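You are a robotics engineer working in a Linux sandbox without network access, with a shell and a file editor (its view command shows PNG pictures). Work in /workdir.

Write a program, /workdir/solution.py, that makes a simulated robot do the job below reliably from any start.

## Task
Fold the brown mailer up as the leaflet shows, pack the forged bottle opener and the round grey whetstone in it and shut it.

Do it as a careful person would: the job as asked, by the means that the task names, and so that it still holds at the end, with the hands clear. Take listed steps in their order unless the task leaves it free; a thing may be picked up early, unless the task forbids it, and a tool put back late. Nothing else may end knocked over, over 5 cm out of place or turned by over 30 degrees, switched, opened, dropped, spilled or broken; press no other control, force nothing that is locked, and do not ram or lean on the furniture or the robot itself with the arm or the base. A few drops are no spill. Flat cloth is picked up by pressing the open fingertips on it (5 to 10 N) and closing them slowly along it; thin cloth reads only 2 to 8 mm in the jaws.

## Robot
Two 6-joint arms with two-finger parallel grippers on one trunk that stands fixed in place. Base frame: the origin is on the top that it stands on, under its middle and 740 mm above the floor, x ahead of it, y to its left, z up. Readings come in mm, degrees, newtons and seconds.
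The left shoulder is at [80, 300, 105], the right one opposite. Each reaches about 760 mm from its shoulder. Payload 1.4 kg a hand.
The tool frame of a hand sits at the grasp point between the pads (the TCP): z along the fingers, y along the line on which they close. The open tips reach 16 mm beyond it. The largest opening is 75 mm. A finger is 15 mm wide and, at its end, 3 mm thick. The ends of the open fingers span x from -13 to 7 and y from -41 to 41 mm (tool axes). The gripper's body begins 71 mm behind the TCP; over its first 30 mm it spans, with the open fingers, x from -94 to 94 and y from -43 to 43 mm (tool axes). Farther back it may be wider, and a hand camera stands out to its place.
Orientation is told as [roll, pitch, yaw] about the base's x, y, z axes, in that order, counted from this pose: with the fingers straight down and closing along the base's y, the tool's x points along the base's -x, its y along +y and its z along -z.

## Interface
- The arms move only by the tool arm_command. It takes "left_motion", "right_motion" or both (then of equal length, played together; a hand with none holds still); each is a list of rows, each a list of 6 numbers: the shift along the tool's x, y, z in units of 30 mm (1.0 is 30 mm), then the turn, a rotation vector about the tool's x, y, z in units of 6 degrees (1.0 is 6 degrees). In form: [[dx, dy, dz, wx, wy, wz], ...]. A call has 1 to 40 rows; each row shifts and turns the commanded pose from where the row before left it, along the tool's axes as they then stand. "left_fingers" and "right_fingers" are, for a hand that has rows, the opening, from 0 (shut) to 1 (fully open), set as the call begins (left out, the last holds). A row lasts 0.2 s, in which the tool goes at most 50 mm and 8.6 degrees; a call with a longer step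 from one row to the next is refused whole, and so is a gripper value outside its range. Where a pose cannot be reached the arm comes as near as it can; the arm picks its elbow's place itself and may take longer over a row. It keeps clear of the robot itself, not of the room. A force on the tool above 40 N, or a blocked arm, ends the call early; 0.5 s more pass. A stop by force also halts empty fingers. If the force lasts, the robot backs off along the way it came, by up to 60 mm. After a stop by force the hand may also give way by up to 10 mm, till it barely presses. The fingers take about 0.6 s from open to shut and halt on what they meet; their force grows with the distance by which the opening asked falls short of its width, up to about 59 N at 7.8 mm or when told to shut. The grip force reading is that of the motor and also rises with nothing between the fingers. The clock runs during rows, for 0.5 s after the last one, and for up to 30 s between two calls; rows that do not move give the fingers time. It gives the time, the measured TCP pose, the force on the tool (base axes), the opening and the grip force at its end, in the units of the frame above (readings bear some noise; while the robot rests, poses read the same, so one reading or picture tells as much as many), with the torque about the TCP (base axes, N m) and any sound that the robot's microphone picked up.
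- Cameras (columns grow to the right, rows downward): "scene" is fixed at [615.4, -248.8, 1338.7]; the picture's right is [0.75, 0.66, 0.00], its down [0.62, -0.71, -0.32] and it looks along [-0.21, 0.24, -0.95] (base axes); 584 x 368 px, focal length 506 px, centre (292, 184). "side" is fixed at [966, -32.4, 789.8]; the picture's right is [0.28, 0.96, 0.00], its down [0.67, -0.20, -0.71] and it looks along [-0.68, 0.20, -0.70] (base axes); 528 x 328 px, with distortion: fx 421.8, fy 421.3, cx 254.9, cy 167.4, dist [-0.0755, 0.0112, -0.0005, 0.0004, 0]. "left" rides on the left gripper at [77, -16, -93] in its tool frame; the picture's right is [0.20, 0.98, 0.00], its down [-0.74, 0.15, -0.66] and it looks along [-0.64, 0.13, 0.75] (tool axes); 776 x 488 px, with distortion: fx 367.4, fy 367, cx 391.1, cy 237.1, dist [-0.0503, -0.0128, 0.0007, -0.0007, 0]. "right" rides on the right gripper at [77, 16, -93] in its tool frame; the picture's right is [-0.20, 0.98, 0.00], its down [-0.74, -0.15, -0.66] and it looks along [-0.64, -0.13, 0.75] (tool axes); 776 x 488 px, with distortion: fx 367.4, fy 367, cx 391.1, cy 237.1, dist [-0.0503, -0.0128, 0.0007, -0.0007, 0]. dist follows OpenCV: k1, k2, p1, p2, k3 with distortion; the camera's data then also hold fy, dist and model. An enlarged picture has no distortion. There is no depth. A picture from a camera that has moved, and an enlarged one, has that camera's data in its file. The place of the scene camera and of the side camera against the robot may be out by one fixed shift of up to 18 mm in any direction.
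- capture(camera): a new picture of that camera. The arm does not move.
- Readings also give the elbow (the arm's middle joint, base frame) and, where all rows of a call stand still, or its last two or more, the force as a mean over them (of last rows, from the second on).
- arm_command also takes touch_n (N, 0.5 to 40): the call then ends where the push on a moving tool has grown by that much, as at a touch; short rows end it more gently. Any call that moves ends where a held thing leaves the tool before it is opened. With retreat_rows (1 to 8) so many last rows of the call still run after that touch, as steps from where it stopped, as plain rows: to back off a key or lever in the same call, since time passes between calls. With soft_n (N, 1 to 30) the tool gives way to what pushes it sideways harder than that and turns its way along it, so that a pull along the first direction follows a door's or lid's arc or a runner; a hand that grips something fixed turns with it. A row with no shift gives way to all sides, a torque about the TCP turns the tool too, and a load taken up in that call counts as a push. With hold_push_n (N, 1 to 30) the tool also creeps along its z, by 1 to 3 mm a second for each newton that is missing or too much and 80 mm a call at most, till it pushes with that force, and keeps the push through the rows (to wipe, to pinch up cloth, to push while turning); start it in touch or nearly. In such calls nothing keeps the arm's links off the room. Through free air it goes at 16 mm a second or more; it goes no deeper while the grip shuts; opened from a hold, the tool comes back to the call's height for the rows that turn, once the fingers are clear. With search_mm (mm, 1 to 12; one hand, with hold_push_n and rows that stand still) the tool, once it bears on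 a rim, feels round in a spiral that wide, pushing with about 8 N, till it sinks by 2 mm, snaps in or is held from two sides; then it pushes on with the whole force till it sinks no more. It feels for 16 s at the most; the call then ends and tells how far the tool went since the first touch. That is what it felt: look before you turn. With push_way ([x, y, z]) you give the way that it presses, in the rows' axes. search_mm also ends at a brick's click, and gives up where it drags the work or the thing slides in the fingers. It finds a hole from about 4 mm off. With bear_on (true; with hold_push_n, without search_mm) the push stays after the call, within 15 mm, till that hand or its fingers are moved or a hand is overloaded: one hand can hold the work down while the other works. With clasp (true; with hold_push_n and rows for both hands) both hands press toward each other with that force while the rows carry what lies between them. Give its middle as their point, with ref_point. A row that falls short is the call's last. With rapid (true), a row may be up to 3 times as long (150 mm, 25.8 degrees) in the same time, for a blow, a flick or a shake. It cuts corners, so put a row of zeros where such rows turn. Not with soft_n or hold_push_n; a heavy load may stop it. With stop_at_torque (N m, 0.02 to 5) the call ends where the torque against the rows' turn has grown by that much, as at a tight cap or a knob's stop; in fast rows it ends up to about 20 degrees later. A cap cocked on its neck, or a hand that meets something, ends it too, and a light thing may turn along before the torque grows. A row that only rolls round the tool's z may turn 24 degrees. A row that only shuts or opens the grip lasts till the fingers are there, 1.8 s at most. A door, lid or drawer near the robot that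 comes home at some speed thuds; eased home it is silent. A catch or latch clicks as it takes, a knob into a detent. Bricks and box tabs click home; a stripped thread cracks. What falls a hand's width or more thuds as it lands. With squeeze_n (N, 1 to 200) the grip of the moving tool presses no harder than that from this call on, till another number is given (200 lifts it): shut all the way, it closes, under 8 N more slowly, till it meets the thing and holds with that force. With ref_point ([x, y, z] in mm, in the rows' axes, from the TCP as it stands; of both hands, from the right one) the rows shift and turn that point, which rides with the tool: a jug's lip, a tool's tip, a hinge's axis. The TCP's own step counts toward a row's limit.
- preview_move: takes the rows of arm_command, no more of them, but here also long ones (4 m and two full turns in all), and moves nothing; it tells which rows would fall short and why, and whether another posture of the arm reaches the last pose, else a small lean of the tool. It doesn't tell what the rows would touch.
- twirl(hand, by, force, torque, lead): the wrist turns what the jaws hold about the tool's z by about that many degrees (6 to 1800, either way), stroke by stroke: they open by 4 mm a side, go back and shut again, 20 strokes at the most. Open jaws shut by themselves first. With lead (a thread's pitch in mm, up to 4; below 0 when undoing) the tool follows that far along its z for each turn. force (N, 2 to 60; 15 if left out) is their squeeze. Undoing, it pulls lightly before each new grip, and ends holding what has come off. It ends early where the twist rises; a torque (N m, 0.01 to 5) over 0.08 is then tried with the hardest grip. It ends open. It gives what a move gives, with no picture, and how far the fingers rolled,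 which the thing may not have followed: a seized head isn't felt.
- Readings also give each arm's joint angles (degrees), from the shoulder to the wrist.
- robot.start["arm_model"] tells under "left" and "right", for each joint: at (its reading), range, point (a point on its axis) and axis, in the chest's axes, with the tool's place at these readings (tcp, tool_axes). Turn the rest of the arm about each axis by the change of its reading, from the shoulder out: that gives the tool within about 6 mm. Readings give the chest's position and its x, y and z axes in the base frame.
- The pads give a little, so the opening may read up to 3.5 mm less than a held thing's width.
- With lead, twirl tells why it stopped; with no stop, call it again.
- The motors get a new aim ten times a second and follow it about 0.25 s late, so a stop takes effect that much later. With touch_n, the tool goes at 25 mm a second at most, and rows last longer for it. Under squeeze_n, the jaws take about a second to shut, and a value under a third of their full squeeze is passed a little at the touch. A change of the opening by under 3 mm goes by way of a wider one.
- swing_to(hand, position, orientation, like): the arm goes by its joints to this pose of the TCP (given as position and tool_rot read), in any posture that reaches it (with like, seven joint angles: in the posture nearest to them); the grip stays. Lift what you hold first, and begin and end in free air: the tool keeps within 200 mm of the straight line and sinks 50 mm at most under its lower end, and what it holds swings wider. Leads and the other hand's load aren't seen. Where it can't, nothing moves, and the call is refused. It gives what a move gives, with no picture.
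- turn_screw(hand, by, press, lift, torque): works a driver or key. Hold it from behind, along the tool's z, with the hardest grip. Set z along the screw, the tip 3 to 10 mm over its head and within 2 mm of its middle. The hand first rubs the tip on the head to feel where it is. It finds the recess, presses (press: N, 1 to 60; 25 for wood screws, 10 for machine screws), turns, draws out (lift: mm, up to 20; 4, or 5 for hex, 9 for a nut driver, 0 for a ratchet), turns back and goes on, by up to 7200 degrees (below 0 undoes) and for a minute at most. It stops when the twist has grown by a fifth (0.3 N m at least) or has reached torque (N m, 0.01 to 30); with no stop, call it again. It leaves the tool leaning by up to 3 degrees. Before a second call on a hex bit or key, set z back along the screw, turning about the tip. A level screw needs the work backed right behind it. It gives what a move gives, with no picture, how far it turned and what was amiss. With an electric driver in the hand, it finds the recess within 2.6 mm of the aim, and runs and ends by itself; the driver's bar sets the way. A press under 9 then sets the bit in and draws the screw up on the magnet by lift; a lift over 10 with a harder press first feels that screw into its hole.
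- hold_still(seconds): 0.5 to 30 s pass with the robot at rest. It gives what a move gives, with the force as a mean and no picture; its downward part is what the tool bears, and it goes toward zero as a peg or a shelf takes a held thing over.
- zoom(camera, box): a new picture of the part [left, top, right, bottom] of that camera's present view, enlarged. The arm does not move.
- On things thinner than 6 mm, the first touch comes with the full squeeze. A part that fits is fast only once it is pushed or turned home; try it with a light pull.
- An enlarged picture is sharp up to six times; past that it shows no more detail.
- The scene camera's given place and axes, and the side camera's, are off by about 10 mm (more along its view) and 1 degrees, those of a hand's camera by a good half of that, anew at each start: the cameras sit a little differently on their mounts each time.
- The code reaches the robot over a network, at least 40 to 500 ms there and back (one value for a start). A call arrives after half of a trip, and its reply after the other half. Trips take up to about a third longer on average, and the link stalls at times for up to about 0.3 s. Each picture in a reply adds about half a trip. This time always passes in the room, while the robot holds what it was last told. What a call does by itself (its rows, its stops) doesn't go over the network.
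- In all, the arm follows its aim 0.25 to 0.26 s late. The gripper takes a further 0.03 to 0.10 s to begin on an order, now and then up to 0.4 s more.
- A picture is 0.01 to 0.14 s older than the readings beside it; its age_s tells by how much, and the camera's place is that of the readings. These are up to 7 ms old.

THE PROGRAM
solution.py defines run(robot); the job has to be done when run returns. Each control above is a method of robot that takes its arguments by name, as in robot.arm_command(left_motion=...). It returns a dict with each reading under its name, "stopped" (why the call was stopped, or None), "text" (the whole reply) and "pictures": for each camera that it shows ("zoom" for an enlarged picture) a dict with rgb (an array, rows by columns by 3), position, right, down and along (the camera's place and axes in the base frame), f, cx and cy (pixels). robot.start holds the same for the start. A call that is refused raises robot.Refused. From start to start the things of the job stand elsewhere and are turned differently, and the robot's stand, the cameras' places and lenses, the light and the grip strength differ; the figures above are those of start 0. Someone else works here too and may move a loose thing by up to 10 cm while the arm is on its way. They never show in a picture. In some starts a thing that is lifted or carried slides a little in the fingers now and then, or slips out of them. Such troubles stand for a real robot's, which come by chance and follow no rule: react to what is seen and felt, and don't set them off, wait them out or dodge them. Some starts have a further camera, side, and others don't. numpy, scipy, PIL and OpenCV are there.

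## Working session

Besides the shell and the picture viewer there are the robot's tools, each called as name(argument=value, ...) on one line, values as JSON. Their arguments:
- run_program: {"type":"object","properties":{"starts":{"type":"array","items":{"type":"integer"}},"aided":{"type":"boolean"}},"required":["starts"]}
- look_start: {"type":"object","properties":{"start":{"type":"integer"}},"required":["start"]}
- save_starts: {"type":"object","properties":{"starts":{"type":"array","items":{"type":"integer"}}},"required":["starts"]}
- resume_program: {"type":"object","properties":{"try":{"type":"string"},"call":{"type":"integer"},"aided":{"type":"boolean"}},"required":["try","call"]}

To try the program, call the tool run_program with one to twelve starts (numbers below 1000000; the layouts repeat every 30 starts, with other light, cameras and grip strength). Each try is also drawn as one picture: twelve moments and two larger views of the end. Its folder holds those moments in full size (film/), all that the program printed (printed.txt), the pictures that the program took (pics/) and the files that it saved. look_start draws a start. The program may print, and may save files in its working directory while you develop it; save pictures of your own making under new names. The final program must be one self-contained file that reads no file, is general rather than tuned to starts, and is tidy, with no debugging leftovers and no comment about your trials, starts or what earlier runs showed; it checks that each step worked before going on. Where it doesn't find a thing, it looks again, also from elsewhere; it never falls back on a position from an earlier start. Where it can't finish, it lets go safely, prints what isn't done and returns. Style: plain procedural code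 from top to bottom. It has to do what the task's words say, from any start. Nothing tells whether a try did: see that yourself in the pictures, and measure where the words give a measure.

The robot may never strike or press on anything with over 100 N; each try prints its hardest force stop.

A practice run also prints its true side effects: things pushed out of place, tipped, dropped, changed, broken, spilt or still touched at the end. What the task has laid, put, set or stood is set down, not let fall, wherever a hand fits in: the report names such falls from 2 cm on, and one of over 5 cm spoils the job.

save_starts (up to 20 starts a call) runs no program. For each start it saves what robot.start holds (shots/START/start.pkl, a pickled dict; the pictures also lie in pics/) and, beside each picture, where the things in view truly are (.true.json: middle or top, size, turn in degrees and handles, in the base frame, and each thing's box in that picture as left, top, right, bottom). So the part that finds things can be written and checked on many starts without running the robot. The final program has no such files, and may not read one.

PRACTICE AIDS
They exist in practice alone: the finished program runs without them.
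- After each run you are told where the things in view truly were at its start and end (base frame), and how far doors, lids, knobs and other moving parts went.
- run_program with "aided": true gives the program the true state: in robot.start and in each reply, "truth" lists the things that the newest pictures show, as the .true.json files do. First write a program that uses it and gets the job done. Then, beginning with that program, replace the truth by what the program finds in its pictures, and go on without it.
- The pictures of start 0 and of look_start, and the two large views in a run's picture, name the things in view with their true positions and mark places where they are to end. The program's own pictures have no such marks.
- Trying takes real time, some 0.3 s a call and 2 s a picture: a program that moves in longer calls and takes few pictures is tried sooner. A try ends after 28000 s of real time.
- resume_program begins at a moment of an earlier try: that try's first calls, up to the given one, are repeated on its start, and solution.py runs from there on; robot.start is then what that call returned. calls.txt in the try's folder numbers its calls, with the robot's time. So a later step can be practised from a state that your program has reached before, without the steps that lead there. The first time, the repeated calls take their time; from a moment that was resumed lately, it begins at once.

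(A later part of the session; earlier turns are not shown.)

```bash
cd /workdir; cat dev/job.py; cat dev/arm.py
```

```text
# Where the mailer is folded (x, y, yaw), and where its middle is kept while it is turned there.
BENCH, TURNING_SPOT, MIDDLE = np.array([230.0, 4, -90]), np.array([236.0, 4]), np.array([0, 40.0, 0])
ALOFT = [0, -5, 62, 70, 90, 0]
HAND = {1: "right", -1: "left"}
TAG = {1: "+", -1: "-"}
X, Y = np.array([1.0, 0, 0]), np.array([0, 1.0, 0])


def to_box(point):
    centre, frame = box_frame()
    return frame.T @ (np.array(point, float) - centre)


def hand_goal(hand):
    """Where the fingertips were last sent, in the box's frame."""
    place, axes = forward(hand, state["goal"][hand] + offsets(hand))
    return to_box(place + axes @ TIP)


def wrapped(degrees):
    return (degrees + 180) % 360 - 180


def leaning(toward, tilt, camera):
    """Tool axes with the hand leaning that way from upright, and its camera on the given side."""
    return spin(np.cross(UP, toward), tilt) @ pointing(-UP, camera)


def posed(s, out, back, camera):
    """Tool axes of the hand on side s, leaning outward and toward the lid; its camera is outward (0) or in front (90)."""
    lean = np.array([s * out, back, 1e-9])
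    return leaning(lean * [1, 1, 0] + 1e-9 * X, np.hypot(out, back), spin(UP, -s * camera) @ X * s)


def facing(hand, place, tilt=12, roll=60):
    """Tool axes at a place for a hand that leans toward its own shoulder, its camera rolled aside."""
    back = unit((to_box([60, 300 * SIDE[hand], 0]) - place) * [1, 1, 0])
    return leaning(back, tilt, spin(UP, roll * SIDE[hand]) @ back)


def both(waypoints, step=20, turn=6, **options):
    """Moves several hands at once along straight lines."""
    play({hand: trace(hand, way, step, turn) for hand, way in waypoints.items()}, **options)


def grip(hand, opening, squeeze=200, rest=2):
    play({hand: []}, {hand: opening}, rest, squeeze_n=squeeze)


def lift(*hands, by=40):
    """Takes the strain out of the arms where they stand, then lifts the hands."""
    ways = {}
    for hand in hands:
        place, axes = hand_pose(hand)
        ways[hand] = [pose(place, axes, push=(0, 0, -4))] if state["extra"][hand].any() else []
        ways[hand] += [pose(place + 4 * UP, axes), pose(place + by * UP, axes)]
    both(ways, step=12)


def bear_down(spots, force):
    """Sets fingertips on the card: {hand: (place, axes)}."""
    both({hand: [pose(place + 12 * UP, axes)] for hand, (place, axes) in spots.items()})
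    both({hand: [pose(place - UP, axes), pose(place - UP, axes, push=-force * UP)] for hand, (place, axes) in spots.items()}, step=5)


def rise():
    """Takes both hands straight up, above all that stands on the table, and ahead of their shoulders."""
    ways = {}
    for hand in SIDE:
        place, axes = hand_pose(hand)
        back = facing(hand, place, 0, 0)[:, 0]
        ways[hand] = [pose([*place[:2], z], spin(np.cross(UP, back), tilt) @ axes) for z, tilt in ((140, 8), (220, 24), (320, 44))]
    both(ways, step=30)
    swing({hand: [ALOFT] for hand in SIDE})


def on_card(point, margin=14):
    ring = point[:2] + margin * np.array([(np.cos(a), np.sin(a)) for a in np.arange(12) * np.pi / 6] + [(0, 0)])
    return np.any([inside(name, ring, 0.1) for name in NAMES], 0).all()


def slide(grips, goal):
    """Slides the flat mailer toward (x, y, yaw) under one fingertip or two: {hand: point of the card}."""
    force, creep = 8.0, 1.2
    bear_down({hand: (p, facing(hand, p)) for hand, p in grips.items()}, force)
    middle, angle = np.mean(list(grips.values()), 0), wrapped(goal[2] - state["belief"][2])
    shift = to_box([*goal[:2], 0] + spin(UP, goal[2]) @ middle) - middle
    count = int(max(np.linalg.norm(shift) / 14, abs(angle) / 4)) + 2
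    ways = {}
    for hand, p in grips.items():
        path = [middle + t * shift + spin(UP, t * angle) @ (p - middle) - UP for t in np.linspace(0, creep, count + 1)]
        ways[hand] = [pose(b, facing(hand, b), push=force * (0.5 * unit(b - a + 1e-6) - UP)) for a, b in zip(path, path[1:])]
    both(ways, step=50, turn=30)
    lift(*grips)
    state["belief"][:3] = goal
    find_flat(grips)


def find_flat(hands):
    """Finds the flat mailer again near where it was thought to be, under these hands."""
    expected = state["belief"][:3].copy()
    for camera in ["scene", *hands]:
        found, _ = find_blank(picture(camera), expected, 130, expected[2] + np.arange(-40, 41, 2))
        if found is not None:
            state["belief"][:3] = found + (state["scene error"] if camera == "scene" else 0)
            doubt(12, 3)
            if any(look(hand, reaches=WIDE, share=0.55) for hand in hands):
                if camera == "scene":
                    state["scene error"] = state["belief"][:3] - found
                return
    raise Stuck("the mailer is not where it was expected")


def hover(grips):
    """Brings hands over points of the flat card, looks, and shuts the fingers."""
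    known = {hand: hand in state["calibrated"] for hand in grips}
    travel({hand: [pose(p + 45 * UP, facing(hand, p))] for hand, p in grips.items()}, {hand: 0 if known[hand] else 75 for hand in grips})
    state["calibrated"] |= {hand for hand in grips if not known[hand] and find_mount(hand)}
    if not any([look(hand, reaches=WIDE, share=0.55) for hand in grips]):
        find_flat(grips)
    if not all(known.values()):
        play({hand: [] for hand in grips}, {hand: 0 for hand in grips}, 2)


WIDE = (40, 24, 12, 6, 4, 3)


def spot_for(yaw):
    """The mailer's place when its middle is on the turning spot."""
    return np.r_[TURNING_SPOT - (spin(UP, yaw) @ MIDDLE)[:2], yaw]


def elbow_room(hand, point):
    """How freely a hand works at a point: neither too near the robot nor too far from it."""
    reach = np.linalg.norm(to_box([60, 300 * SIDE[hand], 0]) - point)
    return min(reach - 200, 520 - reach, np.linalg.norm(to_box([10, 0, 0]) - point) - 160, 60)


def place_mailer():
    """Slides the flat mailer in front of the robot and turns its lid away from it."""
    for _ in range(12):
        miss = BENCH - state["belief"][:3]
        miss[2] = wrapped(miss[2])
        goal = spot_for(state["belief"][2])
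        if np.linalg.norm(miss[:2]) < 14 and abs(miss[2]) < 4:
            return
        if np.linalg.norm(goal[:2] - state["belief"][:2]) > (35 if abs(miss[2]) > 20 else 65):
            options = [(hand, np.array([x, y, CARD])) for hand in SIDE for x in (-75, 0, 75) for y in (-85, -20, 40, 90, 160)]
            hand, point = max(options, key=lambda option: elbow_room(*option) - np.linalg.norm(option[1] - MIDDLE) / 4)
            grips = {hand: point}
            swing({other: [ALOFT] for other in SIDE if other != hand})
        elif abs(miss[2]) > 20:
            stroke = miss[2] / np.ceil((abs(miss[2]) - 8) / 55)
            across = spin(UP, 90 - 0.58 * stroke - state["belief"][2]) @ X * 125
            middles = sorted((np.array([x, y, CARD]) for x in range(-40, 41, 5) for y in range(-10, 81, 5)), key=lambda p: np.linalg.norm(p - MIDDLE))
            middle = next(p for p in middles if on_card(p + across) and on_card(p - across))
            grips, goal = {"left": middle + across, "right": middle - across}, spot_for(state["belief"][2] + stroke)
        else:
            grips, goal = {HAND[s]: np.array([128.0 * s, 35, CARD]) for s in HAND}, BENCH
        hover(grips)
        slide(grips, goal)
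        say("slid")
    raise Stuck("the mailer would not slide into place")


def fold(name):
    return state["folds"].get(name, 0.0)


def on_panel(name, folds, x, y, off=0.0):
    """The point that lies that far off a panel's outer face, and the panel's axes, at these folds."""
    turns, shifts = panel_frames({**state["folds"], **folds})
    i = NAMES.index(name)
    return turns[i] @ [x, y, -off] + shifts[i], turns[i]


def prise():
    """Lifts the front wall off the table: one finger pins the base, the other holds the wall's edge by friction."""
    hand, flat, length, peak = "right", leaning(X, 12, X), 58.6, 58
    side = np.sign(flat[1, 1])

    def rolled(roll, opening, back=0, force=0):
        axes = spin(-X, roll) @ flat
        return pose([45, inset - 52.5, CARD - 1] - back * axes[:, 2], axes, TIP + side * opening / 2 * Y, -force * UP)

    def edge(angle):
        run, rise = inset + length * np.cos(np.radians(angle)), length * np.sin(np.radians(angle))
        return np.hypot(run, rise), np.degrees(np.arctan2(rise, run))

    for attempt in range(3):
        angle = max(fold("front"), 0)
        if angle >= 24:
            break
        inset = np.sqrt(70.5 ** 2 - (length * np.sin(np.radians(angle))) ** 2) - length * np.cos(np.radians(angle))
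        (span, slope), (end_span, end_slope) = edge(angle), edge(peak)
        start = max(slope - 10, min(slope / 3, 3) - 4)
        end, narrow = start + end_slope - slope, np.cos(np.radians(slope - start))
        if attempt == 0:
            travel({hand: [rolled(start, 75, 70), rolled(start, 75, 25)]}, {hand: 75})
            look(hand, {"front": 8})
        move(hand, [rolled(start, 75, 25), rolled(start, 75, 8)], step=10)
        look(hand, {"front": 8})
        move(hand, [rolled(start, 75), rolled(start, 75, 0, 10)], step=5)
        say("  landed %.1f" % start, hand)
        move(hand, [rolled(start, span * narrow, 0, 10)], 45, rest=6, squeeze_n=11)
        say("  pinched %.1f" % (span * narrow), hand)
        move(hand, [rolled(start, span * narrow, 0, 20)], rest=1)
        for k in (0.25, 0.5, 0.75, 1):
            move(hand, [rolled(start + k * (end - start), (span + k * k * (end_span - span)) * narrow, 0, 20)], turn=3.5)
            say("  rolled %.1f" % (end_span * narrow), hand)
        move(hand, [rolled(end, 75, 0, 15)], 75, rest=1, squeeze_n=200)
        move(hand, [rolled(end, 75, -1, 3), rolled(end - 10, 75, 25)], step=10)
        doubt(2, 1)
        state["folds"]["front"] = max(fold("front"), 14)
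        look(hand, {"front": 12})
    say("prised", hand)


# The arms: joint ranges, stiffness (N mm per radian) and link lengths.
SIDE = {"left": 1, "right": -1}
RANGE = np.array([[-148, 173], [-88, 118], [2, 175], [-88, 88], [2, 178], [-118, 118]], float)
STIFFNESS = np.array([80, 80, 80, 10, 10, 10]) * 1e3
UPPER, FORE, FORE_BEND, WRIST, TOOL = 264.0, 252.24, np.radians(13.76), 74.0, np.array([44.1, 0, 165.9])
UP, TIP = np.array([0, 0, 1.0]), np.array([0, 0, 16.0])
FINGER = [(16, -5, 5, 0, 2.5), (0, -13, 7, 0, 4.5), (-10, -24, 7, 0, 6.5), (-20, -35, 7, 0, 10),
          (-35, -52, 8, 0, 16.5), (-57, -85, 10, 0, 26)]
state = {}


def about(i, angle):
    """Rotation about the x, y or z axis, in radians."""
    m, j, k = np.eye(3), (i + 1) % 3, (i + 2) % 3
    m[j, j] = m[k, k] = np.cos(angle)
    m[k, j], m[j, k] = np.sin(angle), -np.sin(angle)
    return m


def turn_of(matrix):
    """Rotation vector in degrees."""
    return np.degrees(Rotation.from_matrix(matrix).as_rotvec())


def forward(hand, joints):
    """Place and axes of the TCP."""
    s, q = SIDE[hand], np.radians(joints)
    a, b, c = q[1], q[1] + q[2] - FORE_BEND, q[1] + q[2] + q[3]
    swing = about(2, -s * q[0])
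    wrist = swing @ [20 + UPPER * np.sin(a) + FORE * np.sin(b) + WRIST * np.sin(c), 0,
                     UPPER * np.cos(a) + FORE * np.cos(b) + WRIST * np.cos(c)] + [60, 300 * s, 105]
    axes = swing @ about(1, c) @ about(0, -s * (q[4] - np.pi / 2)) @ about(2, -s * q[5])
    return wrist + axes @ TOOL, axes


def inverse(hand, place, axes):
    """Joint angles for a pose of the TCP, and by how much they stay within reach."""
    s = SIDE[hand]
    w = place - axes @ TOOL - [60, 300 * s, 105]
    swing = np.arctan2(w[1], w[0])
    m = about(2, -swing) @ axes
    pitch = np.arctan2(m[0, 2], m[2, 2]) % (2 * np.pi)
    r, z = np.hypot(w[0], w[1]) - 20 - WRIST * np.sin(pitch), w[2] - WRIST * np.cos(pitch)
    bend = np.arccos(np.clip((r * r + z * z - UPPER ** 2 - FORE ** 2) / (2 * UPPER * FORE), -1, 1))
    lift = np.arctan2(r, z) - np.arctan2(FORE * np.sin(bend), UPPER + FORE * np.cos(bend))
    q = np.degrees([-s * swing, lift, bend + FORE_BEND, pitch - lift - bend - FORE_BEND,
                    np.pi / 2 - s * np.arcsin(np.clip(-m[1, 2], -1, 1)), -s * np.arctan2(m[1, 0], m[1, 1])])
    return q, min(np.min(q - RANGE[:, 0]), np.min(RANGE[:, 1] - q), UPPER + FORE - np.hypot(r, z))


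def jacobian(hand, joints, point):
    """Shift of a point of the tool (mm) and the tool's turn (degrees) for one degree of each joint."""
    place, axes = forward(hand, joints)
    columns = []
    for step in np.eye(6) * 0.01:
        p, r = forward(hand, joints + step)
        d = r @ axes.T
        columns.append(np.r_[p + r @ point - place - axes @ point, np.degrees([d[2, 1], d[0, 2], d[1, 0]])] / 0.01)
    return np.array(columns).T


def call(name, **arguments):
    """One call to the robot; keeps the newest readings."""
    reply = getattr(state["robot"], name)(**arguments)
    if "left_position" in reply:
        state["reply"] = reply
    return reply


def joints_read(hand):
    return np.delete(np.array(state["reply"][hand + "_joint angles"], float), 2)


def joints_now(hand):
    """The joint readings, refined by the pose reading."""
    reply = state["reply"]
    axes = Rotation.from_euler("xyz", reply[hand + "_tool_rot"], degrees=True).as_matrix() @ np.diag([-1.0, 1, -1])
    q = joints_read(hand)
    p, r = forward(hand, q)
    slope = jacobian(hand, q, np.zeros(3))
    miss = np.r_[reply[hand + "_position"] - p, turn_of(axes @ r.T)]
    weight = np.diag([1, 1, 1, 4, 4, 4]) / 0.3 ** 2
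    return q + np.linalg.solve(slope.T @ weight @ slope + np.eye(6) / 0.12 ** 2, slope.T @ weight @ miss)


def offsets(hand):
    """By how much the true joint angles differ from their readings."""
    return state["belief"][3:9] if hand == "left" else state["belief"][9:15]


def box_frame():
    x, y, yaw = state["belief"][:3]
    return np.array([x, y, 0.0]), spin(UP, yaw)


def width(hand):
    return state["reply"][hand + "_width"]


def hand_pose(hand, point=TIP):
    """Where a point of the tool truly is, and the tool's axes, in the box's frame."""
    p, r = forward(hand, joints_now(hand) + offsets(hand))
    centre, frame = box_frame()
    return frame.T @ (p + r @ point - centre), frame.T @ r


def pose(place, axes, point=TIP, push=(0, 0, 0)):
    """A waypoint in the box's frame: that point of the tool at that place, pushing with that force."""
    return np.array(place, float), axes, np.array(point, float), np.array(push, float)


def pointing(z, x):
    """Tool axes with the fingers along z and the camera's side toward x."""
    z = unit(z)
    x = unit(np.array(x, float) - z * np.dot(x, z))
    return np.stack([x, np.cross(z, x), z], 1)


def solve(hand, waypoint):
    """Joint readings at a waypoint, the extra aim that gives its push, and the room left in reach."""
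    place, axes, point, push = waypoint
    centre, frame = box_frame()
    q, room = inverse(hand, centre + frame @ (place - axes @ point), frame @ axes)
    extra = np.zeros(6)
    if push.any():
        extra = np.degrees(np.degrees(jacobian(hand, q, point)[:3].T @ (frame @ push)) / STIFFNESS)
    q = q - offsets(hand)
    return q, extra, min(room, inverse(hand, *forward(hand, q + extra))[1])


def trace(hand, waypoints, step, turn):
    """Joint goals and extra aims, one for each row, along straight lines through the waypoints."""
    p, r = forward(hand, state["goal"][hand] + offsets(hand))
    centre, frame = box_frame()
    p, r, had, out = frame.T @ (p - centre), frame.T @ r, state["extra"][hand], []
    for place, axes, point, push in waypoints:
        start, rotation = p + r @ point, turn_of(axes @ r.T)
        extra = solve(hand, (place, axes, point, push))[1]
        count = int(np.ceil(max(np.linalg.norm(place - start) / step, np.linalg.norm(rotation) / turn,
                                np.abs(extra - had).max() / 2.5, 1)))
        for t in np.arange(1, count + 1) / count:
            between = Rotation.from_rotvec(np.radians(rotation * t)).as_matrix() @ r
            q, _, room = solve(hand, pose(start + t * (place - start), between, point))
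            if room < 0:
                raise Stuck("the %s arm cannot reach its way" % hand)
            out.append((q, had + t * (extra - had)))
        p, r, had = place - axes @ point, axes, extra
    return out


def take_stock(hand):
    """Takes the measured pose as the commanded one, as the robot does at the start and after a stop."""
    q = joints_now(hand)
    state["goal"][hand], state["aim"][hand] = q, forward(hand, q)
    state["extra"][hand], state["lead"][hand] = np.zeros(6), np.zeros(6)


def play(plans, fingers=None, rest=0, **options):
    """Runs joint goals on one or both arms, leading each joint by its friction."""
    fingers, count = fingers or {}, max(len(plan) for plan in plans.values())
    aims = {}
    for hand, plan in plans.items():
        plan = plan or [(state["goal"][hand], state["extra"][hand])]
        at, lead, aims[hand] = joints_now(hand), state["lead"][hand], []
        if state["extra"][hand].any():
            at = state["goal"][hand]
        for q, extra in plan + plan[-1:] * (max(count, 1) - len(plan)):
            moving = np.abs(q - at) > 0.1
            lead = np.where(moving, np.sign(q - at), lead)
            at = np.where(moving, q, at)
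            aims[hand].append(np.clip(q + extra + lead * state["slack"][hand] + state["bias"][hand],
                                      RANGE[:, 0] + 0.5, RANGE[:, 1] - 0.5))
        state["goal"][hand], state["extra"][hand], state["lead"][hand] = *plan[-1], lead
    rows = {hand: [] for hand in plans}
    for i in range(max(count, 1)):
        ends = {hand: forward(hand, aims[hand][i]) for hand in plans}
        parts = max(int(max(np.linalg.norm(ends[h][0] - state["aim"][h][0]) / 48,
                            np.linalg.norm(turn_of(state["aim"][h][1].T @ ends[h][1])) / 8.4)) + 1 for h in plans)
        for hand in plans:
            (p, r), (p1, r1) = state["aim"][hand], ends[hand]
            rotation = turn_of(r.T @ r1) / parts
            for _ in range(parts):
                rows[hand].append([float(v) for v in np.r_[r.T @ (p1 - p) / parts / 30, rotation / 6]])
                r = r @ Rotation.from_rotvec(np.radians(rotation)).as_matrix()
            state["aim"][hand] = ends[hand]
    for hand in plans:
        rows[hand] += [[0.0] * 6] * rest
    for first in range(0, len(rows[hand]), 40):
        arguments = {h + "_motion": rows[h][first:first + 40] for h in plans}
        arguments.update({h + "_fingers": float(np.clip(mm / 75, 0, 1)) for h, mm in fingers.items()})
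        reply = call("arm_command", **arguments, **options)
        if reply["stopped"] or "out of reach" in reply["text"]:
            for hand in plans:
                take_stock(hand)
            if "left the tool" not in (reply["stopped"] or ""):
                raise Stuck("a move was stopped: %s" % (reply["stopped"] or "out of reach"))
            done = min(min(range(len(plan)), key=lambda i: np.abs(plan[i][0] - state["goal"][hand]).max(), default=0)
                       for hand, plan in plans.items())
            return play({hand: plan[done:] for hand, plan in plans.items()}, fingers, rest, **options)


def move(hand, waypoints, opening=None, step=20, turn=6, rest=0, **options):
    """Moves one hand along straight lines; step and turn are those of a row of 0.2 s."""
    play({hand: trace(hand, waypoints, step, turn)}, None if opening is None else {hand: opening}, rest, **options)


def swing(goals, fingers=None):
    """Moves hands through free air to lists of joint angles."""
    plans = {}
    for hand, stations in goals.items():
        q, plans[hand] = state["goal"][hand], []
        for goal in np.array(stations, float):
            count = int(np.abs((goal - q) / [5, 5, 6, 7, 7, 8]).max()) + 2
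            plans[hand] += [(q + (goal - q) * t, np.zeros(6)) for t in np.arange(1, count + 1) / count]
            q = goal
    play(plans, fingers)


def travel(waypoints, fingers=None):
    """Moves hands through free air, joint by joint."""
    goals = {hand: [solve(hand, waypoint) for waypoint in way] for hand, way in waypoints.items()}
    for hand, way in goals.items():
        if min(room for _, _, room in way) < 0:
            raise Stuck("the %s arm cannot reach its goal" % hand)
    swing({hand: [q for q, _, _ in way] for hand, way in goals.items()}, fingers)


class Stuck(Exception):
    """A step that cannot be done."""
```

```bash
cd /workdir; cat dev/fold.py; cat dev/see.py; cat dev/find.py
```

```text
def porch(s, camera=45):
    """Where the hand on side s waits and looks, clear of the flaps."""
    return pose([190 * s, -5, 95], posed(s, 18, -8, camera))


def withdraw(s, shift, *way, end=True):
    """Takes a hand off the card by a shift, then along that way to its porch."""
    hand = HAND[s]
    place, axes = hand_pose(hand)
    ease = [pose(place, axes, push=-3 * UP), pose(place + 3 * UP, axes)] if state["extra"][hand].any() else []
    move(hand, ease + [pose(place + shift, axes), *way] + [porch(s)] * end, step=25, turn=8)


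def hold(s, place, axes, force=20, way=(), up=70, loose=None, opening=0):
    """Presses the mailer on the table with a hand's shut fingers."""
    place = np.array(place, float)
    move(HAND[s], [*way, pose(place + up * UP, axes), pose(place + 22 * UP, axes)], opening, step=25, turn=8)
    doubt(3, 1.5)
    look(HAND[s], loose)
    move(HAND[s], [pose(place + 5 * UP, axes), pose(place - UP, axes)] + [pose(place - UP, axes, push=-k * force * UP) for k in (0.4, 0.7, 1)], step=8)


def behind_front(angle, out, push=0.0, away=0.0, up=0.0, opening=40):
    """The right hand's nearer finger on the front wall: at its edge while it is low, then on its outer face."""
    axes = spin(X, 15) @ posed(1, out, 0, 0)
    depth = np.clip(58.6 * np.sin(np.radians(angle)) - 4, 4, 15) if angle < 75 else 0
    place = on_panel("front", {"front": angle}, 25, -111.1 + 14 * (angle >= 75))[0]
    point = [0, -np.sign(axes[1, 1]) * opening / 2, 16 - depth]
    return pose(place - away * Y + up * UP, axes, point, push * spin(-X, angle - 90 if angle > 90 else -(90 - angle) / 3) @ Y)


def grasp_front():
    """Draws the front wall upright and takes it between the right hand's fingers."""
    angle = fold("front")
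    move("right", [behind_front(angle, 30, away=12, up=60), behind_front(angle, 30, away=12, up=14)], 40)
    doubt(2, 1)
    look("right", {"front": 5})
    angle = fold("front")
    move("right", [behind_front(angle, 30, away=9), behind_front(angle, 30, 1)], step=6); say("met", "right")
    for angles in (np.arange(angle, 50, 8), (54, 64, 74, 88)):
        move("right", [behind_front(a, 24 + a / 4, 2.5) for a in angles], step=6); say("drawn", "right")
    move("right", [behind_front(88, 46, opening=12)], 12)
    move("right", [cranked(0, -10)], step=10)
    grip("right", 0); say("gripped", "right")
    state["folds"]["front"] = 80


def cranked(back, roll, slid=0.0, press=0.0, drive=0.0, away=0.0):
    """The right hand on the front wall, with the base swung up about the back crease; it rolls as far as it can."""
    base, axes = spin(-X, back), posed(1, 48, 0, 0)
    for less in range(25):
        turn = spin(-X, roll - less)
        place = [25, 52.5 - slid, CARD / 2] + base @ Y * -105 + turn @ (32 * UP - away * axes[:, 2])
        waypoint = pose(place, turn @ axes, push=base @ (press * Y + drive * UP))
        if solve("right", waypoint)[2] > 1.5:
            break
    return waypoint


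def raise_front():
    """Folds the front wall well past upright with a fingertip, so that it stays standing."""
    angle = fold("front")
    move("right", [behind_front(angle, 30, away=12, up=40), behind_front(angle, 30, away=8)], 40)
    move("right", [behind_front(a, 30, 2) for a in np.arange(angle, 130, 10)] + [behind_front(142, 30, 4)], step=10); say("over", "right"); shot("front", (500, -100, 200))
    call("hold_still", seconds=12)
    move("right", [behind_front(a, 30) for a in (125, 100, 70)] + [behind_front(70, 30, away=6, up=40)], step=15)
    state["folds"]["front"] = 78
    look("right", {"front": 8}); say("front", "right")


def raise_back():
    """Creases the back wall: with it flat on the table, the base is swung right over it by the front wall."""
    withdraw(-1, [-20, 20, 30], end=False)
    move("right", [cranked(0, 4, 40, 0, -1)], step=10); say("nearer", "right")
    state["belief"][:2] -= 40 * box_frame()[1][:2, 1]
    state["folds"]["front"] = 94
    doubt(4, 2)
    hold(-1, [-50, 82, CARD], posed(-1, 33, 28, 8), 16, up=30)
    move("right", [cranked(back, 4 + back / 5, 0, back / 18, 0.5 + back / 40) for back in range(8, 109, 10)], step=14); say("cranked", "right", "left"); shot("cranked", (500, -100, 200))
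    withdraw(-1, [-25, 22, 15], pose([-215, 140, 80], posed(-1, 30, 15, 8)), pose([-260, 110, 130], posed(-1, 25, 0, 8)), end=False); say("left", "right")
    for back, roll in ((120, 32), (132, 39), (143, 45)):
        move("right", [cranked(back, roll, 0, 5, back / 32)], step=12); say("over", "right")
    move("right", [cranked(150, 45, 0, 5, 7)], step=12); say("over", "right")
    call("hold_still", seconds=25)
    move("right", [cranked(back, 4 + back / 4.5) for back in (126, 110, 90, 70, 50, 30, 15, 0)], step=16); say("flat", "right"); shot("flat", (500, -100, 200))
    move("right", [cranked(0, -10, -40, 0, -1)], step=10)
    state["belief"][:2] += 40 * box_frame()[1][:2, 1]
    state["folds"].update(back=72, front=80)
    doubt(4, 2)
    hold(-1, [-60, 22, CARD], posed(-1, 30, -3, 0), way=[porch(-1)], up=90, loose={"back": 8, "lid": 4})
    grip("right", 30)
    move("right", [cranked(0, -12, away=65)]); say("free")
    state["folds"].update(front=45)
    look("right", {"front": 10, "back": 8}); say("free"); shot("free", (500, -100, 200))


def fold_ear(s, wall):
    """Sweeps an ear far round with a fingertip, so that it stays turned in."""
    hand, name, sy = HAND[s], wall + " ear" + TAG[s], 1 if wall == "back" else -1
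    stance = {"front": [(42, -13, 110), (44, -13, 110), (46, -13, 110), (48, -13, 112), (48, -13, 115)],
              "back": [(60, 0, 80), (58, -10, 95), (54, -18, 112), (50, -25, 125), (45, -28, 133)]}[wall]

    def behind(angle, off=3.0, push=0.0, shift=(0, 0, 0)):
        place, panel = on_panel(name, {name: angle}, s * 129, sy * 74.5, off)
        axes = posed(s, *[np.interp(angle, (0, 35, 70, 105, 140), values) for values in zip(*stance)])
        return pose(place + np.array(shift) * [s, 1, 1], axes, push=push * panel[:, 2])

    move(hand, [pose([195 * s, sy * 45, 70], behind(0)[1]), behind(0, 18, 0, (42, 0, 26))], 0, step=25, turn=8)
    doubt(2, 1)
    look(hand, {wall: 4, name: 4})
    move(hand, [behind(0, 16)] + [behind(a, 3, 1.2) for a in range(0, 131, 15)] + [behind(142, 3, 1.6)], step=12, rest=15); say("swept", hand); shot(name, (400 * s, -200, 300))
    move(hand, [behind(a, 4) for a in (125, 100, 75)] + [behind(60, 10), behind(60, 14, 0, (30, 0, 25))], step=14)
    state["folds"][name] = 78
    look(hand, {wall: 6, name: 8}); say("ear", hand)


def fold_ears(s):
    fold_ear(s, "front")
    fold_ear(s, "back")
    move(HAND[s], [porch(s)], step=25, turn=8)


def on_wall(s, tip=0.0, shift=0.0, press=0.0, away=0.0):
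    """The hand on side s with the front wall between its fingers; the mailer tipped toward that side, or shifted."""
    axes = spin(X, 90 - fold("front")) @ posed(s, 33, 0, 0)
    place = on_panel("front", {}, 38 * s, -84.5, -CARD / 2)[0] - away * axes[:, 2]
    edge, turn = X * 99 * s, spin(s * Y, tip)
    return pose(edge + turn @ (place - edge) + shift * X, turn @ axes, push=-press * UP)


def grasp_wall(s, least):
    """Takes the front wall between the fingers of the hand on side s and holds it at least that steep."""
    hand = HAND[s]
    move(hand, [pose([110 * s, -60, 120], posed(s, 30, -8, 10)), on_wall(s, away=58)], 36, step=25, turn=8)
    doubt(3, 1.5)
    look(hand, {"front": 8})
    move(hand, [on_wall(s)], step=10)
    grip(hand, 0)
    state["folds"]["front"] = max(fold("front"), least)
    move(hand, [on_wall(s, press=3)], step=10); say("holding", hand)


def let_go_wall(s):
    move(HAND[s], [on_wall(s)])
    state["folds"]["front"] = 83
    move(HAND[s], [on_wall(s)], rest=1)
    grip(HAND[s], 20)
    move(HAND[s], [on_wall(s, away=60)], step=15)


def follow(hand, x):
    """The mailer has gone along its length with this hand, which is at x on it."""
    state["belief"][:2] += (hand_pose(hand)[0][0] - x) * box_frame()[1][:2, 0]


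def shift_mailer(s, aside):
    """The hand that holds the front wall slides the mailer along its length, to that far from the bench."""
    move(HAND[s], [on_wall(s, shift=aside + to_box([*BENCH[:2], 0])[0], press=1)], step=12)
    follow(HAND[s], on_wall(s)[0][0])
    doubt(4, 2)


def press_ears(s):
    """Presses both ears on side s down with the two fingertips, which holds the front and back walls upright."""
    hand, ears = HAND[s], {"front ear" + TAG[s]: -1, "back ear" + TAG[s]: 1}

    def astride(walls, up=0.0, force=0.0):
        front, back = (on_panel(name, walls, 132.2 * s, 99.4 * sy, -CARD / 2)[0] for name, sy in ears.items())
        across = unit(back - front)
        axes = pointing(np.cross(across, np.cross(posed(s, 25, 0, 0)[:, 2], across)), s * np.cross(across, UP))
        return pose((front + back) / 2 + up * UP, axes, push=-force * UP), np.linalg.norm(back - front) - 3

    loose = {"front": 4, "back": 3, **dict.fromkeys(ears, 8)}
    for up in (50, 14):
        waypoint, opening = astride({}, up)
        move(hand, [waypoint], opening)
        doubt(2, 1)
        look(hand, loose)
    waypoint, opening = astride({})
    move(hand, [astride({}, 5)[0], waypoint, astride({}, 0, 5)[0]], opening, step=5); say("landed", hand)
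    for t in (0.5, 1):
        waypoint, opening = astride({name: fold(name) + t * (goal - fold(name)) for name, goal in zip(loose, (93, 93, 90, 90))}, 0, 7)
        move(hand, [waypoint], opening, step=3, squeeze_n=8); say("pressed", hand)
    state["folds"].update(front=90, back=90)


def over_side(s, at, outer, curl, out, front, opening, push=0.0, off=2.0):
    """The hand on side s with its inner fingertip on the side flap, that far from the mailer's middle."""
    tag, top = TAG[s], min(curl * 0.5, 60)
    folds = {"outer" + tag: outer, "top" + tag: top, "inner" + tag: curl - top}
    place, panel = on_panel(("outer" if at < 160 else "inner") + tag, folds, at * s, -5, off)
    axes = posed(s, out, -front, 90)
    return pose(place, axes, TIP + Y * np.sign(-s * axes[0, 1]) * opening / 2, push * panel[:, 2])


def raise_side(s, least):
    """One hand tips the mailer, so that the other gets a finger under the side flap and sweeps it up and over."""
    hand, holder = HAND[s], HAND[-s]
    grasp_wall(-s, least)
    shift_mailer(-s, -s * 30)
    start = over_side(s, 153, 33, 0, 50, 0, 24)
    move(hand, [pose([250 * s, 5, 80], posed(s, 42, 0, 90))], 24, step=25, turn=8)
    look(hand, {"back": 5}); say("shifted", hand, holder)
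    before = hand_pose(holder)[0][0]
    move(holder, [on_wall(-s, tip=23)], turn=4); say("tipped", holder)
    move(hand, [pose([215 * s, -5, 45], *start[1:3]), start], step=15); shot("under", (0, -500, 200))
    move(holder, [on_wall(-s), on_wall(-s, press=16)], turn=4); say("lowered", hand, holder); shot("lowered", (0, -500, 200))
    follow(holder, before)
    rows = ((153, 48, 0, 48, 2), (153, 62, 0, 45, 5), (153, 76, 0, 42, 8))
    move(hand, [over_side(s, *row, 24, 1.5) for row in rows], step=8); say("raised", hand); shot("raised", (0, -500, 200))
    state["folds"]["front"] = 92
    move(holder, [on_wall(-s, press=16)])
    rows = ((170, 80, 6, 38, 11), (184, 88, 22, 34, 14), (194, 92, 46, 32, 16), (194, 94, 70, 28, 21), (194, 94, 96, 26, 26))
    move(hand, [over_side(s, *row, 60, 1.2) for row in rows], 60, step=9); say("over", hand, holder)
    move(hand, [over_side(s, 194, 92, 102, 24, 27, 48, 1.5)], 48, step=8); say("caught", hand, holder)
    let_go_wall(-s)
    state["folds"].update({name + TAG[s]: angle for name, angle in (("outer", 88), ("top", 70), ("inner", 32), ("front ear", 90), ("back ear", 90))})
    shot("caught", (200, -500, 200)); mark("over" + TAG[s])


def roll_side(s):
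    """Pinches the inner side wall down over the ears. Rolling the shut fingers outward lifts its tabs
    over the floor; rolling them inward drives the tabs into their slots."""
    hand, tag = HAND[s], TAG[s]

    def rolled(out, force=0.0):
        return pose(place, posed(s, out, -27, 90), push=-force * UP)

    for curl, out, opening in ((116, 19, 41), (132, 8, 35), (146, -4, 30), (152, -13, 27)):
        move(hand, [over_side(s, 192, 90, curl, out, 27, opening, off=0)], opening, step=8, rest=1, squeeze_n=30); say("pinch", hand); fine(tag)
        follow(hand, hand_goal(hand)[0])
    place = hand_pose(hand)[0] + 3 * s * X + 2 * UP
    move(hand, [rolled(-13)], 0, rest=2); say("shut", hand); fine(tag)
    for out in (-7, -2, 3, 8):
        move(hand, [rolled(out)], turn=1); say("roll", hand); fine(tag)
        if width(hand) < 10:
            break
    place = hand_pose(hand)[0]
    for out in (-9, -13, -17):
        move(hand, [rolled(out, 8)], turn=1); say("back", hand); fine(tag)
        if "click" in state["reply"]["text"]:
            break
    move(hand, [rolled(-8)], 26, rest=1, squeeze_n=200); say("opened", hand); fine(tag)
    mark("rolled" + tag)
    follow(hand, 95.5 * s + hand_pose(hand)[0][0] - place[0])
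    place = np.array([93.0 * s, -5, 62])
    move(hand, [pose(place + 14 * UP, rolled(0)[1])], step=10)
    move(hand, [pose(place + 10 * UP, rolled(0)[1])], 0, rest=2)
    move(hand, [rolled(0, force) for force in (0, 6, 11, 16)], step=4); say("home", hand); fine(tag)
    state["folds"].update({name + tag: 90 for name in ("outer", "top", "inner", "front ear", "back ear")}, front=84, back=85)


def close_sides():
    for s in (1, -1):
        raise_side(s, 77 if s == 1 else 83)
        kept = state["belief"][:3].copy()
        if s == 1:
            press_ears(-s)
        else:
            hold(-s, [-95 * s, -18, 62], posed(-s, 43, -16, 90), 12, up=50)
        state["belief"][:3] = kept
        mark("pressed" + TAG[s])
        roll_side(s)
        withdraw(s, [15 * s, -10, 40])
        withdraw(-s, [-10 * s, 0, 40])
        doubt(5, 2)
        look(HAND[s], {"front": 6, "back": 6}); say("side"); shot("side", (0, -500, 300)); fine(TAG[s])
        mark("side" + TAG[s])


def finger_points(opening, side):
    """Corners of one finger in the tool's frame, section by section."""
    return np.array([[(x, side * (opening / 2 + y), z) for x in (x0, x1) for y in (y0, y1)] for z, x0, x1, y0, y1 in FINGER], float)


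def tool_view(hand):
    """A new picture of a hand's camera, with the camera's place in the tool's frame."""
    pic = dict(call("capture", camera=hand)["pictures"][hand])
    s = SIDE[hand]
    u, _, v = np.linalg.svd([[0.2028 * s, 0.9792, 0], [-0.7390, 0.1531 * s, -0.6561], [-0.6425, 0.1331 * s, 0.7547]])
    pic["right"], pic["down"], pic["along"] = u @ v
    pic["position"] = np.array([77.3, -15.7 * s, -93.2])
    return moved(pic, *state["mount"][hand], np.zeros(3))


def find_tip(pic, opening, side):
    """The middle of the last few pixels of a fingertip that is seen against the card."""
    tip, root = project(pic, [[3, side * (opening / 2 + 1.5), 16], [3, side * (opening / 2 + 4.5), -10]])[0]
    corner, ahead = tip.astype(int) - [60, 40], unit(tip - root)
    part = tint(cv2.GaussianBlur(pic["rgb"], (0, 0), 0.7))[corner[1]:corner[1] + 115, corner[0]:corner[0] + 120]
    warmth = cv2.GaussianBlur(part[..., 0] + part[..., 1] + part[..., 2], (0, 0), 1.0)
    level = (np.percentile(warmth, 3) + np.percentile(warmth, 60)) / 2
    blob = cv2.morphologyEx((warmth < level).astype(np.uint8), cv2.MORPH_OPEN, np.ones((5, 5), np.uint8))
    count, labels, stats, _ = cv2.connectedComponentsWithStats(blob)
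    if count < 2:
        return None
    points = np.argwhere(labels == 1 + np.argmax(stats[1:, 4]))[:, ::-1]
    end = points[np.argsort(points @ ahead)[-30:]].mean(0) + corner
    size = 4
    grid = (np.stack(np.meshgrid(*[np.arange(-16 * size, 16 * size + 1) / size] * 2), -1) + end)
    bright = sample(pic["rgb"].astype(np.float32), grid) @ np.array([0.6, 0.4, 0], np.float32)
    bright = cv2.GaussianBlur(bright, (0, 0), 2.0)
    near = np.linalg.norm(grid - end + 7 * ahead, axis=-1) < 3
    dark, light = np.median(bright[near]), np.median(bright[(grid - end) @ ahead > 7])
    if light < 1.25 * dark:
        return None
    blob = cv2.morphologyEx((bright < (dark + light) / 2).astype(np.uint8), cv2.MORPH_OPEN, np.ones((13, 13), np.uint8))
    labels = cv2.connectedComponents(blob)[1]
    points = grid[labels == np.median(labels[near])]
    return points[np.argsort(points @ ahead)[-70 * size * size:]].mean(0)


def find_mount(hand):
    """Finds how a hand's camera sits, from its open fingertips over the card."""
    state["mount"][hand] = np.eye(3), np.zeros(3)
    pic, opening = tool_view(hand), 75.0
    tips = [find_tip(pic, opening, side) for side in (-1, 1)]
    if tips[0] is None or tips[1] is None:
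        return False
    marks = np.array([[TIP_MARK[0], side * (opening / 2 + TIP_MARK[1]), TIP_MARK[2]] for side in (-1, 1)])
    spread, x = np.array([0.4, 0.4, 0.4, 6, 6, 6]), np.zeros(6)

    def mount(x):
        turn = Rotation.from_rotvec(np.radians(x[:3])).as_matrix()
        return turn, x[3:] + pic["position"] - turn @ pic["position"]

    def miss(x):
        return np.r_[(project(moved(pic, *mount(x), np.zeros(3)), marks)[0] - tips).ravel() / 0.5, x / spread]

    fit = least_squares(miss, x)
    state["mount"][hand] = mount(fit.x)
    return np.sum(fit.fun ** 2) < 60


TIP_MARK = (3.3, 1.8, 15.8)


def finger_mask(pic, opening):
    """Where the hand's own fingers are in its picture."""
    mask = np.zeros(pic["rgb"].shape[:2], np.uint8)
    for side in (-1, 1):
        sections = project(pic, finger_points(opening, side))[0]
        for a, b in zip(sections[:-1], sections[1:]):
            cv2.fillConvexPoly(mask, cv2.convexHull(np.clip(np.r_[a, b], -3000, 3000).astype(np.int32)), 1)
    mask[int(0.8 * len(mask)):] = 1
    return cv2.dilate(mask, np.ones((17, 17), np.uint8))


def doubt(place=0.0, yaw=0.0):
    """Allows that the box has moved by about that much."""
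    state["spread"][:3, :3] += np.diag([place, place, yaw]) ** 2


def look(hand, loose=None, reaches=(24, 12, 6, 4, 3), share=0.35):
    """Fits the mailer in a hand's picture; corrects the box's place, the arm's offsets and the loose folds."""
    pic = tool_view(hand)
    block, q = finger_mask(pic, width(hand)), joints_now(hand)
    own = slice(3, 9) if hand == "left" else slice(9, 15)
    change = np.abs(q - state["looked"][hand]).max()
    state["spread"][own, own] += np.eye(6) * (0.1 + 0.01 * min(change, 60)) ** 2
    state["looked"][hand] = q
    tip, axes = hand_pose(hand)
    slope, frame = np.zeros((6, 15)), box_frame()[1]
    arm = jacobian(hand, q + offsets(hand), TIP)
    slope[:3, own], slope[3:, own] = frame.T @ arm[3:], frame.T @ arm[:3]
    slope[3:, :2], slope[2, 2], slope[3:, 2] = -frame.T[:, :2], -1, -np.radians(np.cross(UP, tip))
    expected = slope @ state["spread"] @ slope.T
    sd = np.sqrt(np.diag(expected))
    fit = fit_view(moved(pic, axes, tip - axes @ TIP, np.zeros(3)), state["folds"], loose or {},
                   2 * sd[:3] + 0.5, 2 * sd[3:] + 1.5, tip, reaches, block)
    if fit is None or fit["good"] < 40 or fit["share"] < share:
        return None
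    gain = state["spread"] @ slope.T @ np.linalg.inv(expected + fit["cover"][:6, :6] + np.diag([0.1] * 3 + [0.2] * 3) ** 2)
    state["belief"] += gain @ fit["change"][:6]
    state["spread"] = (np.eye(15) - gain @ slope) @ state["spread"]
    state["folds"] = fit["folds"]
    return fit


def begin(robot):
    state.update(robot=robot, reply=robot.start, belief=np.zeros(15), folds={}, calibrated=set(),
                 spread=np.diag([15.0, 15, 2] + [0.7, 1, 1, 2.5, 2.5, 2.5] * 2) ** 2)
    state["scene error"] = np.zeros(3)
    for key in ("goal", "aim", "extra", "lead", "slack", "bias", "mount", "looked"):
        state[key] = {}
    for hand in SIDE:
        q = joints_now(hand)
        state["goal"][hand], state["looked"][hand], state["aim"][hand] = q, q, forward(hand, q)
        for key in ("extra", "lead", "bias"):
            state[key][hand] = np.zeros(6)
        state["slack"][hand] = np.array([0.33, 0.75, 0.5, 0.33, 0.5, 0.5])
        state["mount"][hand] = np.eye(3), np.zeros(3)


CARD_TINT = np.array([0.12, 0.17])


def robot_mask(pic, skip=None):
    """Where the robot stands in a picture."""
    limbs = [([10, 0, 0], [10, 0, 50], 55), ([10, 0, 0], [10, 0, 1000], 25)]
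    for hand, s in SIDE.items():
        place, axes = forward(hand, joints_now(hand))
        foot, elbow, wrist = np.array([60, 300 * s, 0]), state["reply"][hand + "_elbow"], place - axes @ TOOL
        limbs += [(foot - [0, 70, 0], foot + [0, 70, 0], 45), (foot, foot + 130 * UP, 55), (foot + 105 * UP, elbow, 45)]
        if hand != skip:
            limbs += [(elbow, wrist, 55), (wrist, place - 80 * axes[:, 2], 75), (wrist, place, 45), (wrist, place + axes @ [87, 0, -105], 25)]
    mask = np.zeros(pic["rgb"].shape[:2], np.uint8)
    for a, b, radius in limbs:
        for (u, v), depth in zip(*project(pic, np.linspace(a, b, 24))):
            if depth > 100 and max(abs(u), abs(v)) < 3000:
                cv2.circle(mask, (int(u), int(v)), int(pic["f"] * radius / depth), 1, -1)
    return mask


def picture(camera):
    """A new picture with its camera in the base frame, and with a mask of the robot."""
    if camera not in SIDE:
        pic = call("capture", camera=camera)["pictures"][camera]
        return {**pic, "mask": robot_mask(pic)}
    pic = tool_view(camera)
    place, axes = forward(camera, joints_now(camera) + offsets(camera))
    pic = {**moved(pic, axes, place, np.zeros(3)), "mask": finger_mask(pic, width(camera))}
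    pic["mask"] |= robot_mask(pic, camera)
    return pic


def from_above(pic, centre, half, cell, height):
    """A picture laid out on a level plane round a place: its tints, and where they are valid."""
    steps = np.arange(-int(half / cell), int(half / cell) + 1) * cell
    x, y = np.meshgrid(centre[0] + steps, centre[1] + steps)
    points = np.stack([x, y, np.full(x.shape, height)], -1)
    uv, depth = project(pic, points)
    rows, columns = pic["mask"].shape
    valid = (depth > 30) & (uv[..., 0] > 1) & (uv[..., 0] < columns - 2) & (uv[..., 1] > 1) & (uv[..., 1] < rows - 2)
    valid &= np.linalg.norm(points - pic["position"], axis=-1) < 4 * pic["position"][2]
    uv = np.clip(uv, -10, 2000)
    return sample(tint(cv2.GaussianBlur(pic["rgb"], (0, 0), 0.7)), uv), valid & (sample(pic["mask"], uv) == 0)


def best_match(evidence, shape, centre, cell, yaws):
    """The place, turn and score at which a stencil fits a map of evidence best."""
    middle, best = (len(shape) - 1) / 2, (-np.inf, None)
    for yaw in yaws:
        stencil = cv2.warpAffine(shape, cv2.getRotationMatrix2D((middle, middle), -float(yaw), 1), shape.shape)
        scores = cv2.matchTemplate(evidence.astype(np.float32), stencil, cv2.TM_CCORR)
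        _, score, _, at = cv2.minMaxLoc(scores)
        if score > best[0]:
            best = score, np.r_[centre[:2] + (np.array(at) - (len(scores) - 1) / 2) * cell, yaw]
    return best[1], best[0] / np.abs(shape).sum()


def find_blank(pic, centre, reach, yaws):
    """The flat mailer's place and turn near a place, from its colour against the table, and how well it fits."""
    cell, half = 5.0, 300
    steps = np.arange(-half, half + 1, cell)
    grid = np.stack(np.meshgrid(steps, steps), -1)
    card = np.any([inside(name, grid, 1.0) for name in NAMES], 0).astype(np.uint8)
    shape = card * np.where(cv2.erode(card, np.ones((13, 13))), 0.3, 1.0) - (cv2.dilate(card, np.ones((13, 13))) - card)
    colour, valid = from_above(pic, centre, half + reach, cell, CARD)
    if valid.sum() < 300:
        return None, 0.0
    bright = valid & (colour[..., 0] > np.percentile(colour[valid, 0], 85) - 0.45)
    counts = np.histogram2d(*colour[bright, 1:].T, bins=100, range=[[-0.3, 0.7]] * 2)[0]
    counts, (da, db) = cv2.GaussianBlur(counts, (0, 0), 2), np.round(CARD_TINT * 100).astype(int)
    pairs = counts[:-da, :-db] * counts[da:, db:]
    brown = np.array(np.unravel_index(pairs.argmax(), pairs.shape)) / 100 - 0.295 + CARD_TINT
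    like = np.clip(3 - np.linalg.norm(colour[..., 1:] - brown, axis=-1) / 0.036, -1, 1)
    like[colour[..., 0] < np.median(colour[bright, 0]) - 0.8] = -0.3
    return best_match(like * valid, shape.astype(np.float32), np.array(centre, float), cell, yaws)
```

```bash
cd /workdir; cat dev/lid.sh; cat dev/build.py; cat dev/util.py; cat dev/e27.py; cat dev/e26.py; cat dev/e24.py; cat dev/e19.py dev/e17.py dev/e16.py
```

```text
#!/bin/bash
# lid.sh EXPERIMENT [x y yaw] [folds]: replica from a finished tray
e=$1; shift; cd /workdir; python3 dev/build.py $e; python3 dev/sim.py ${1:-238} ${2:-0} ${3:--90} front=90 back=90 front_ear=90 back_ear=90 outer=90 top=90 inner=90 "${@:4}" | sed -E 's/ ~?(outer|top|inner|fe|be|front|back).?=[-0-9]+//g' | grep -v "SIM click" | cut -c1-220
"""build.py EXPERIMENT [RUN:CALL|RUN:MARK ...]: assembles a development solution.py"""
import sys,base64,zlib,os,pickle,glob,re
parts=['model','fit','arm','see']+[p for p in('find','job','fold','pack') if os.path.exists(f'/workdir/dev/{p}.py')]+['dbg',sys.argv[1]]
s=''.join(open(f'/workdir/dev/{p}.py').read() for p in parts); B=[]
for a in sys.argv[2:]:
    r,c=a.split(':')
    for d in sorted(glob.glob(f'/workdir/runs/{int(r):03d}_*' if r.isdigit() else '/workdir/runs/'+r)):
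        m=[c] if c.isdigit() else re.findall(r'MARK %s (\d+)'%c,open(d+'/log.txt').read())
        if not m: continue
        L=[l for l in pickle.load(open(d+'/log.pkl','rb')) if l[0]<=int(m[-1])]; T={}
        for l in L:
            for t in l[2].get('truth') or []: T[t['name'].replace('brown mailer ','')]=dict(t,n=l[0])
        R=L[-1][3]['reply']; print(os.path.basename(d),'call',L[-1][0],L[-1][1])
        B.append((list(map(float,[*R['left_elbow'],*R['right_elbow'],*R['left_position'],*R['right_position']])),base64.b64encode(zlib.compress(pickle.dumps((L[-1][0],L[-1][3],T)))).decode()))
s+='\nBLOB=%r\n'%B
s+='''
def run(robot):
    try:
        if BLOB:
            R=robot.start; k=np.r_[R['left_elbow'],R['right_elbow'],R['left_position'],R['right_position']] if 'left_elbow' in R else 0
            restore(robot,min(BLOB,key=lambda b:np.abs(np.array(b[0])-k).sum())[1])
        else: begin(robot); _note(robot.start)
        trial()
    except Exception:
        import traceback; print(traceback.format_exc()[-700:])
    dump()
'''
open('/workdir/solution.py','w').write(s)
import json,cv2,numpy as np
from scipy.spatial.transform import Rotation as Ro
def load(f):
    p=json.load(open(f.replace('.png','.json')))
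    for k in ('position','right','down','along','dist'):
        if k in p: p[k]=np.array(p[k],float)
    p['rgb']=cv2.imread(f)[:,:,::-1].copy(); return p
def proj(p,P):
    d=np.array(P,float)-p['position']
    z=d@p['along']; x=d@p['right']/z; y=d@p['down']/z
    if 'dist' in p:
        k1,k2,p1,p2,k3=p['dist']; r2=x*x+y*y; k=1+k1*r2+k2*r2*r2
        x,y=x*k+2*p1*x*y+p2*(r2+2*x*x), y*k+p1*(r2+2*y*y)+2*p2*x*y
    return np.stack([p['cx']+p['f']*x,p['cy']+p.get('fy',p['f'])*y],-1)
def rect(p,o,a,b,ra,rb,s):
    A,B=np.meshgrid(np.arange(ra[0],ra[1],1/s),np.arange(rb[1],rb[0],-1/s))
    uv=proj(p,o+A[...,None]*a+B[...,None]*b).astype(np.float32)
    return cv2.remap(p['rgb'][:,:,::-1],uv[...,0],uv[...,1],cv2.INTER_CUBIC)
def grid(im,ra,rb,s,st=10,gain=1):
    im=np.clip(im*float(gain),0,255).astype(np.uint8); o=im.copy()
    for a in range(int(np.ceil(ra[0]/st))*st,ra[1],st):
        x=int(round((a-ra[0])*s)); cv2.line(o,(x,0),(x,im.shape[0]),(0,0,255) if a==0 else (255,255,0),1)
        if a%(2*st)==0: cv2.putText(im,str(a),(x+1,12),0,0.4,(0,255,255),1); cv2.putText(o,str(a),(x+1,12),0,0.4,(0,255,255),1)
    for b in range(int(np.ceil(rb[0]/st))*st,rb[1],st):
        y=int(round((rb[1]-b)*s)); cv2.line(o,(0,y),(im.shape[1],y),(0,0,255) if b==0 else (255,255,0),1)
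        if b%(2*st)==0: cv2.putText(im,str(b),(1,y-1),0,0.4,(0,255,255),1); cv2.putText(o,str(b),(1,y-1),0,0.4,(0,255,255),1)
    return cv2.addWeighted(im,0.75,o,0.25,0)
def trial():
    if 'SIM' in globals():
        state['belief'][:3]=SIM.box()[0]; state['folds']=SIM.folds(); travel({HAND[s]:[porch(s)] for s in HAND})
        crease_wings(); mark("wings")
    for s in (1,-1):
        grasp_wall(-s, 88)
        shift_mailer(-s, 0)
        move(HAND[-s], [on_wall(-s, press=12)])
        fold_wing(s)
        let_go_wall(-s)
        move(HAND[-s], [beside(-s)], step=25, turn=8)
        mark("wing"+TAG[s])
    steady(-1)
    crease_tuck(1); mark("tuck")
    shut_lid(1)
def trial():
    if 'SIM' in globals():
        state['belief'][:3]=SIM.box()[0]; state['folds']=SIM.folds(); travel({HAND[s]:[porch(s)] for s in HAND})
    grasp_wall(-1, 88)
    shift_mailer(-1, 0)
    let_go_wall(-1)
    move('left', [porch(-1)], step=25, turn=8)
    mark("centred")
    for s in (1,-1):
        steady(-s)
        if s == 1:
            crease_tuck(s); mark("tuck")
        fold_wing(s)
        withdraw(-s, [-20*s, 0, 25])
        mark("wing"+TAG[s])
    move('left', [porch(-1)], step=25, turn=8)
    shut_lid(1)
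def trial():
    if 'SIM' in globals():
        state['belief'][:3]=SIM.box()[0]; state['folds']=SIM.folds(); travel({HAND[s]:[porch(s)] for s in HAND})
    close_sides()
def trial():
    if not BLOB:
        state['belief'][:3]=true_box(); state['folds']=true_folds()
        travel({HAND[s]:[porch(s)] for s in HAND})
    else:
        withdraw(-1, [-20, 0, 70]); move('right', [porch(1)])
    for s in (1, -1):
        hold(-s, [-12 * s, 0, CARD], posed(-s, 32, -4, 0), 16, up=90)
        fold_ears(s); mark('ears' + TAG[s])
        withdraw(-s, [-35 * s, 0, 85])
    mark('ears')
def trial():
    if not BLOB: state['belief'][:3]=true_box(); state['folds']=true_folds()
    travel({HAND[s]:[porch(s)] for s in HAND})
    hold(-1, [0, 25, CARD], posed(-1, 34, 12, 0))
    grasp_front(); mark('front'); raise_back(); mark('back')
def trial():
    if not BLOB:
        state['belief'][:3]=true_box(); state['spread'][:3,:3]=np.diag([3,3,1])**2
        rise(); place_mailer(); mark('placed')
    swing({'left':[ALOFT]})
    prise(); mark('prised')
```

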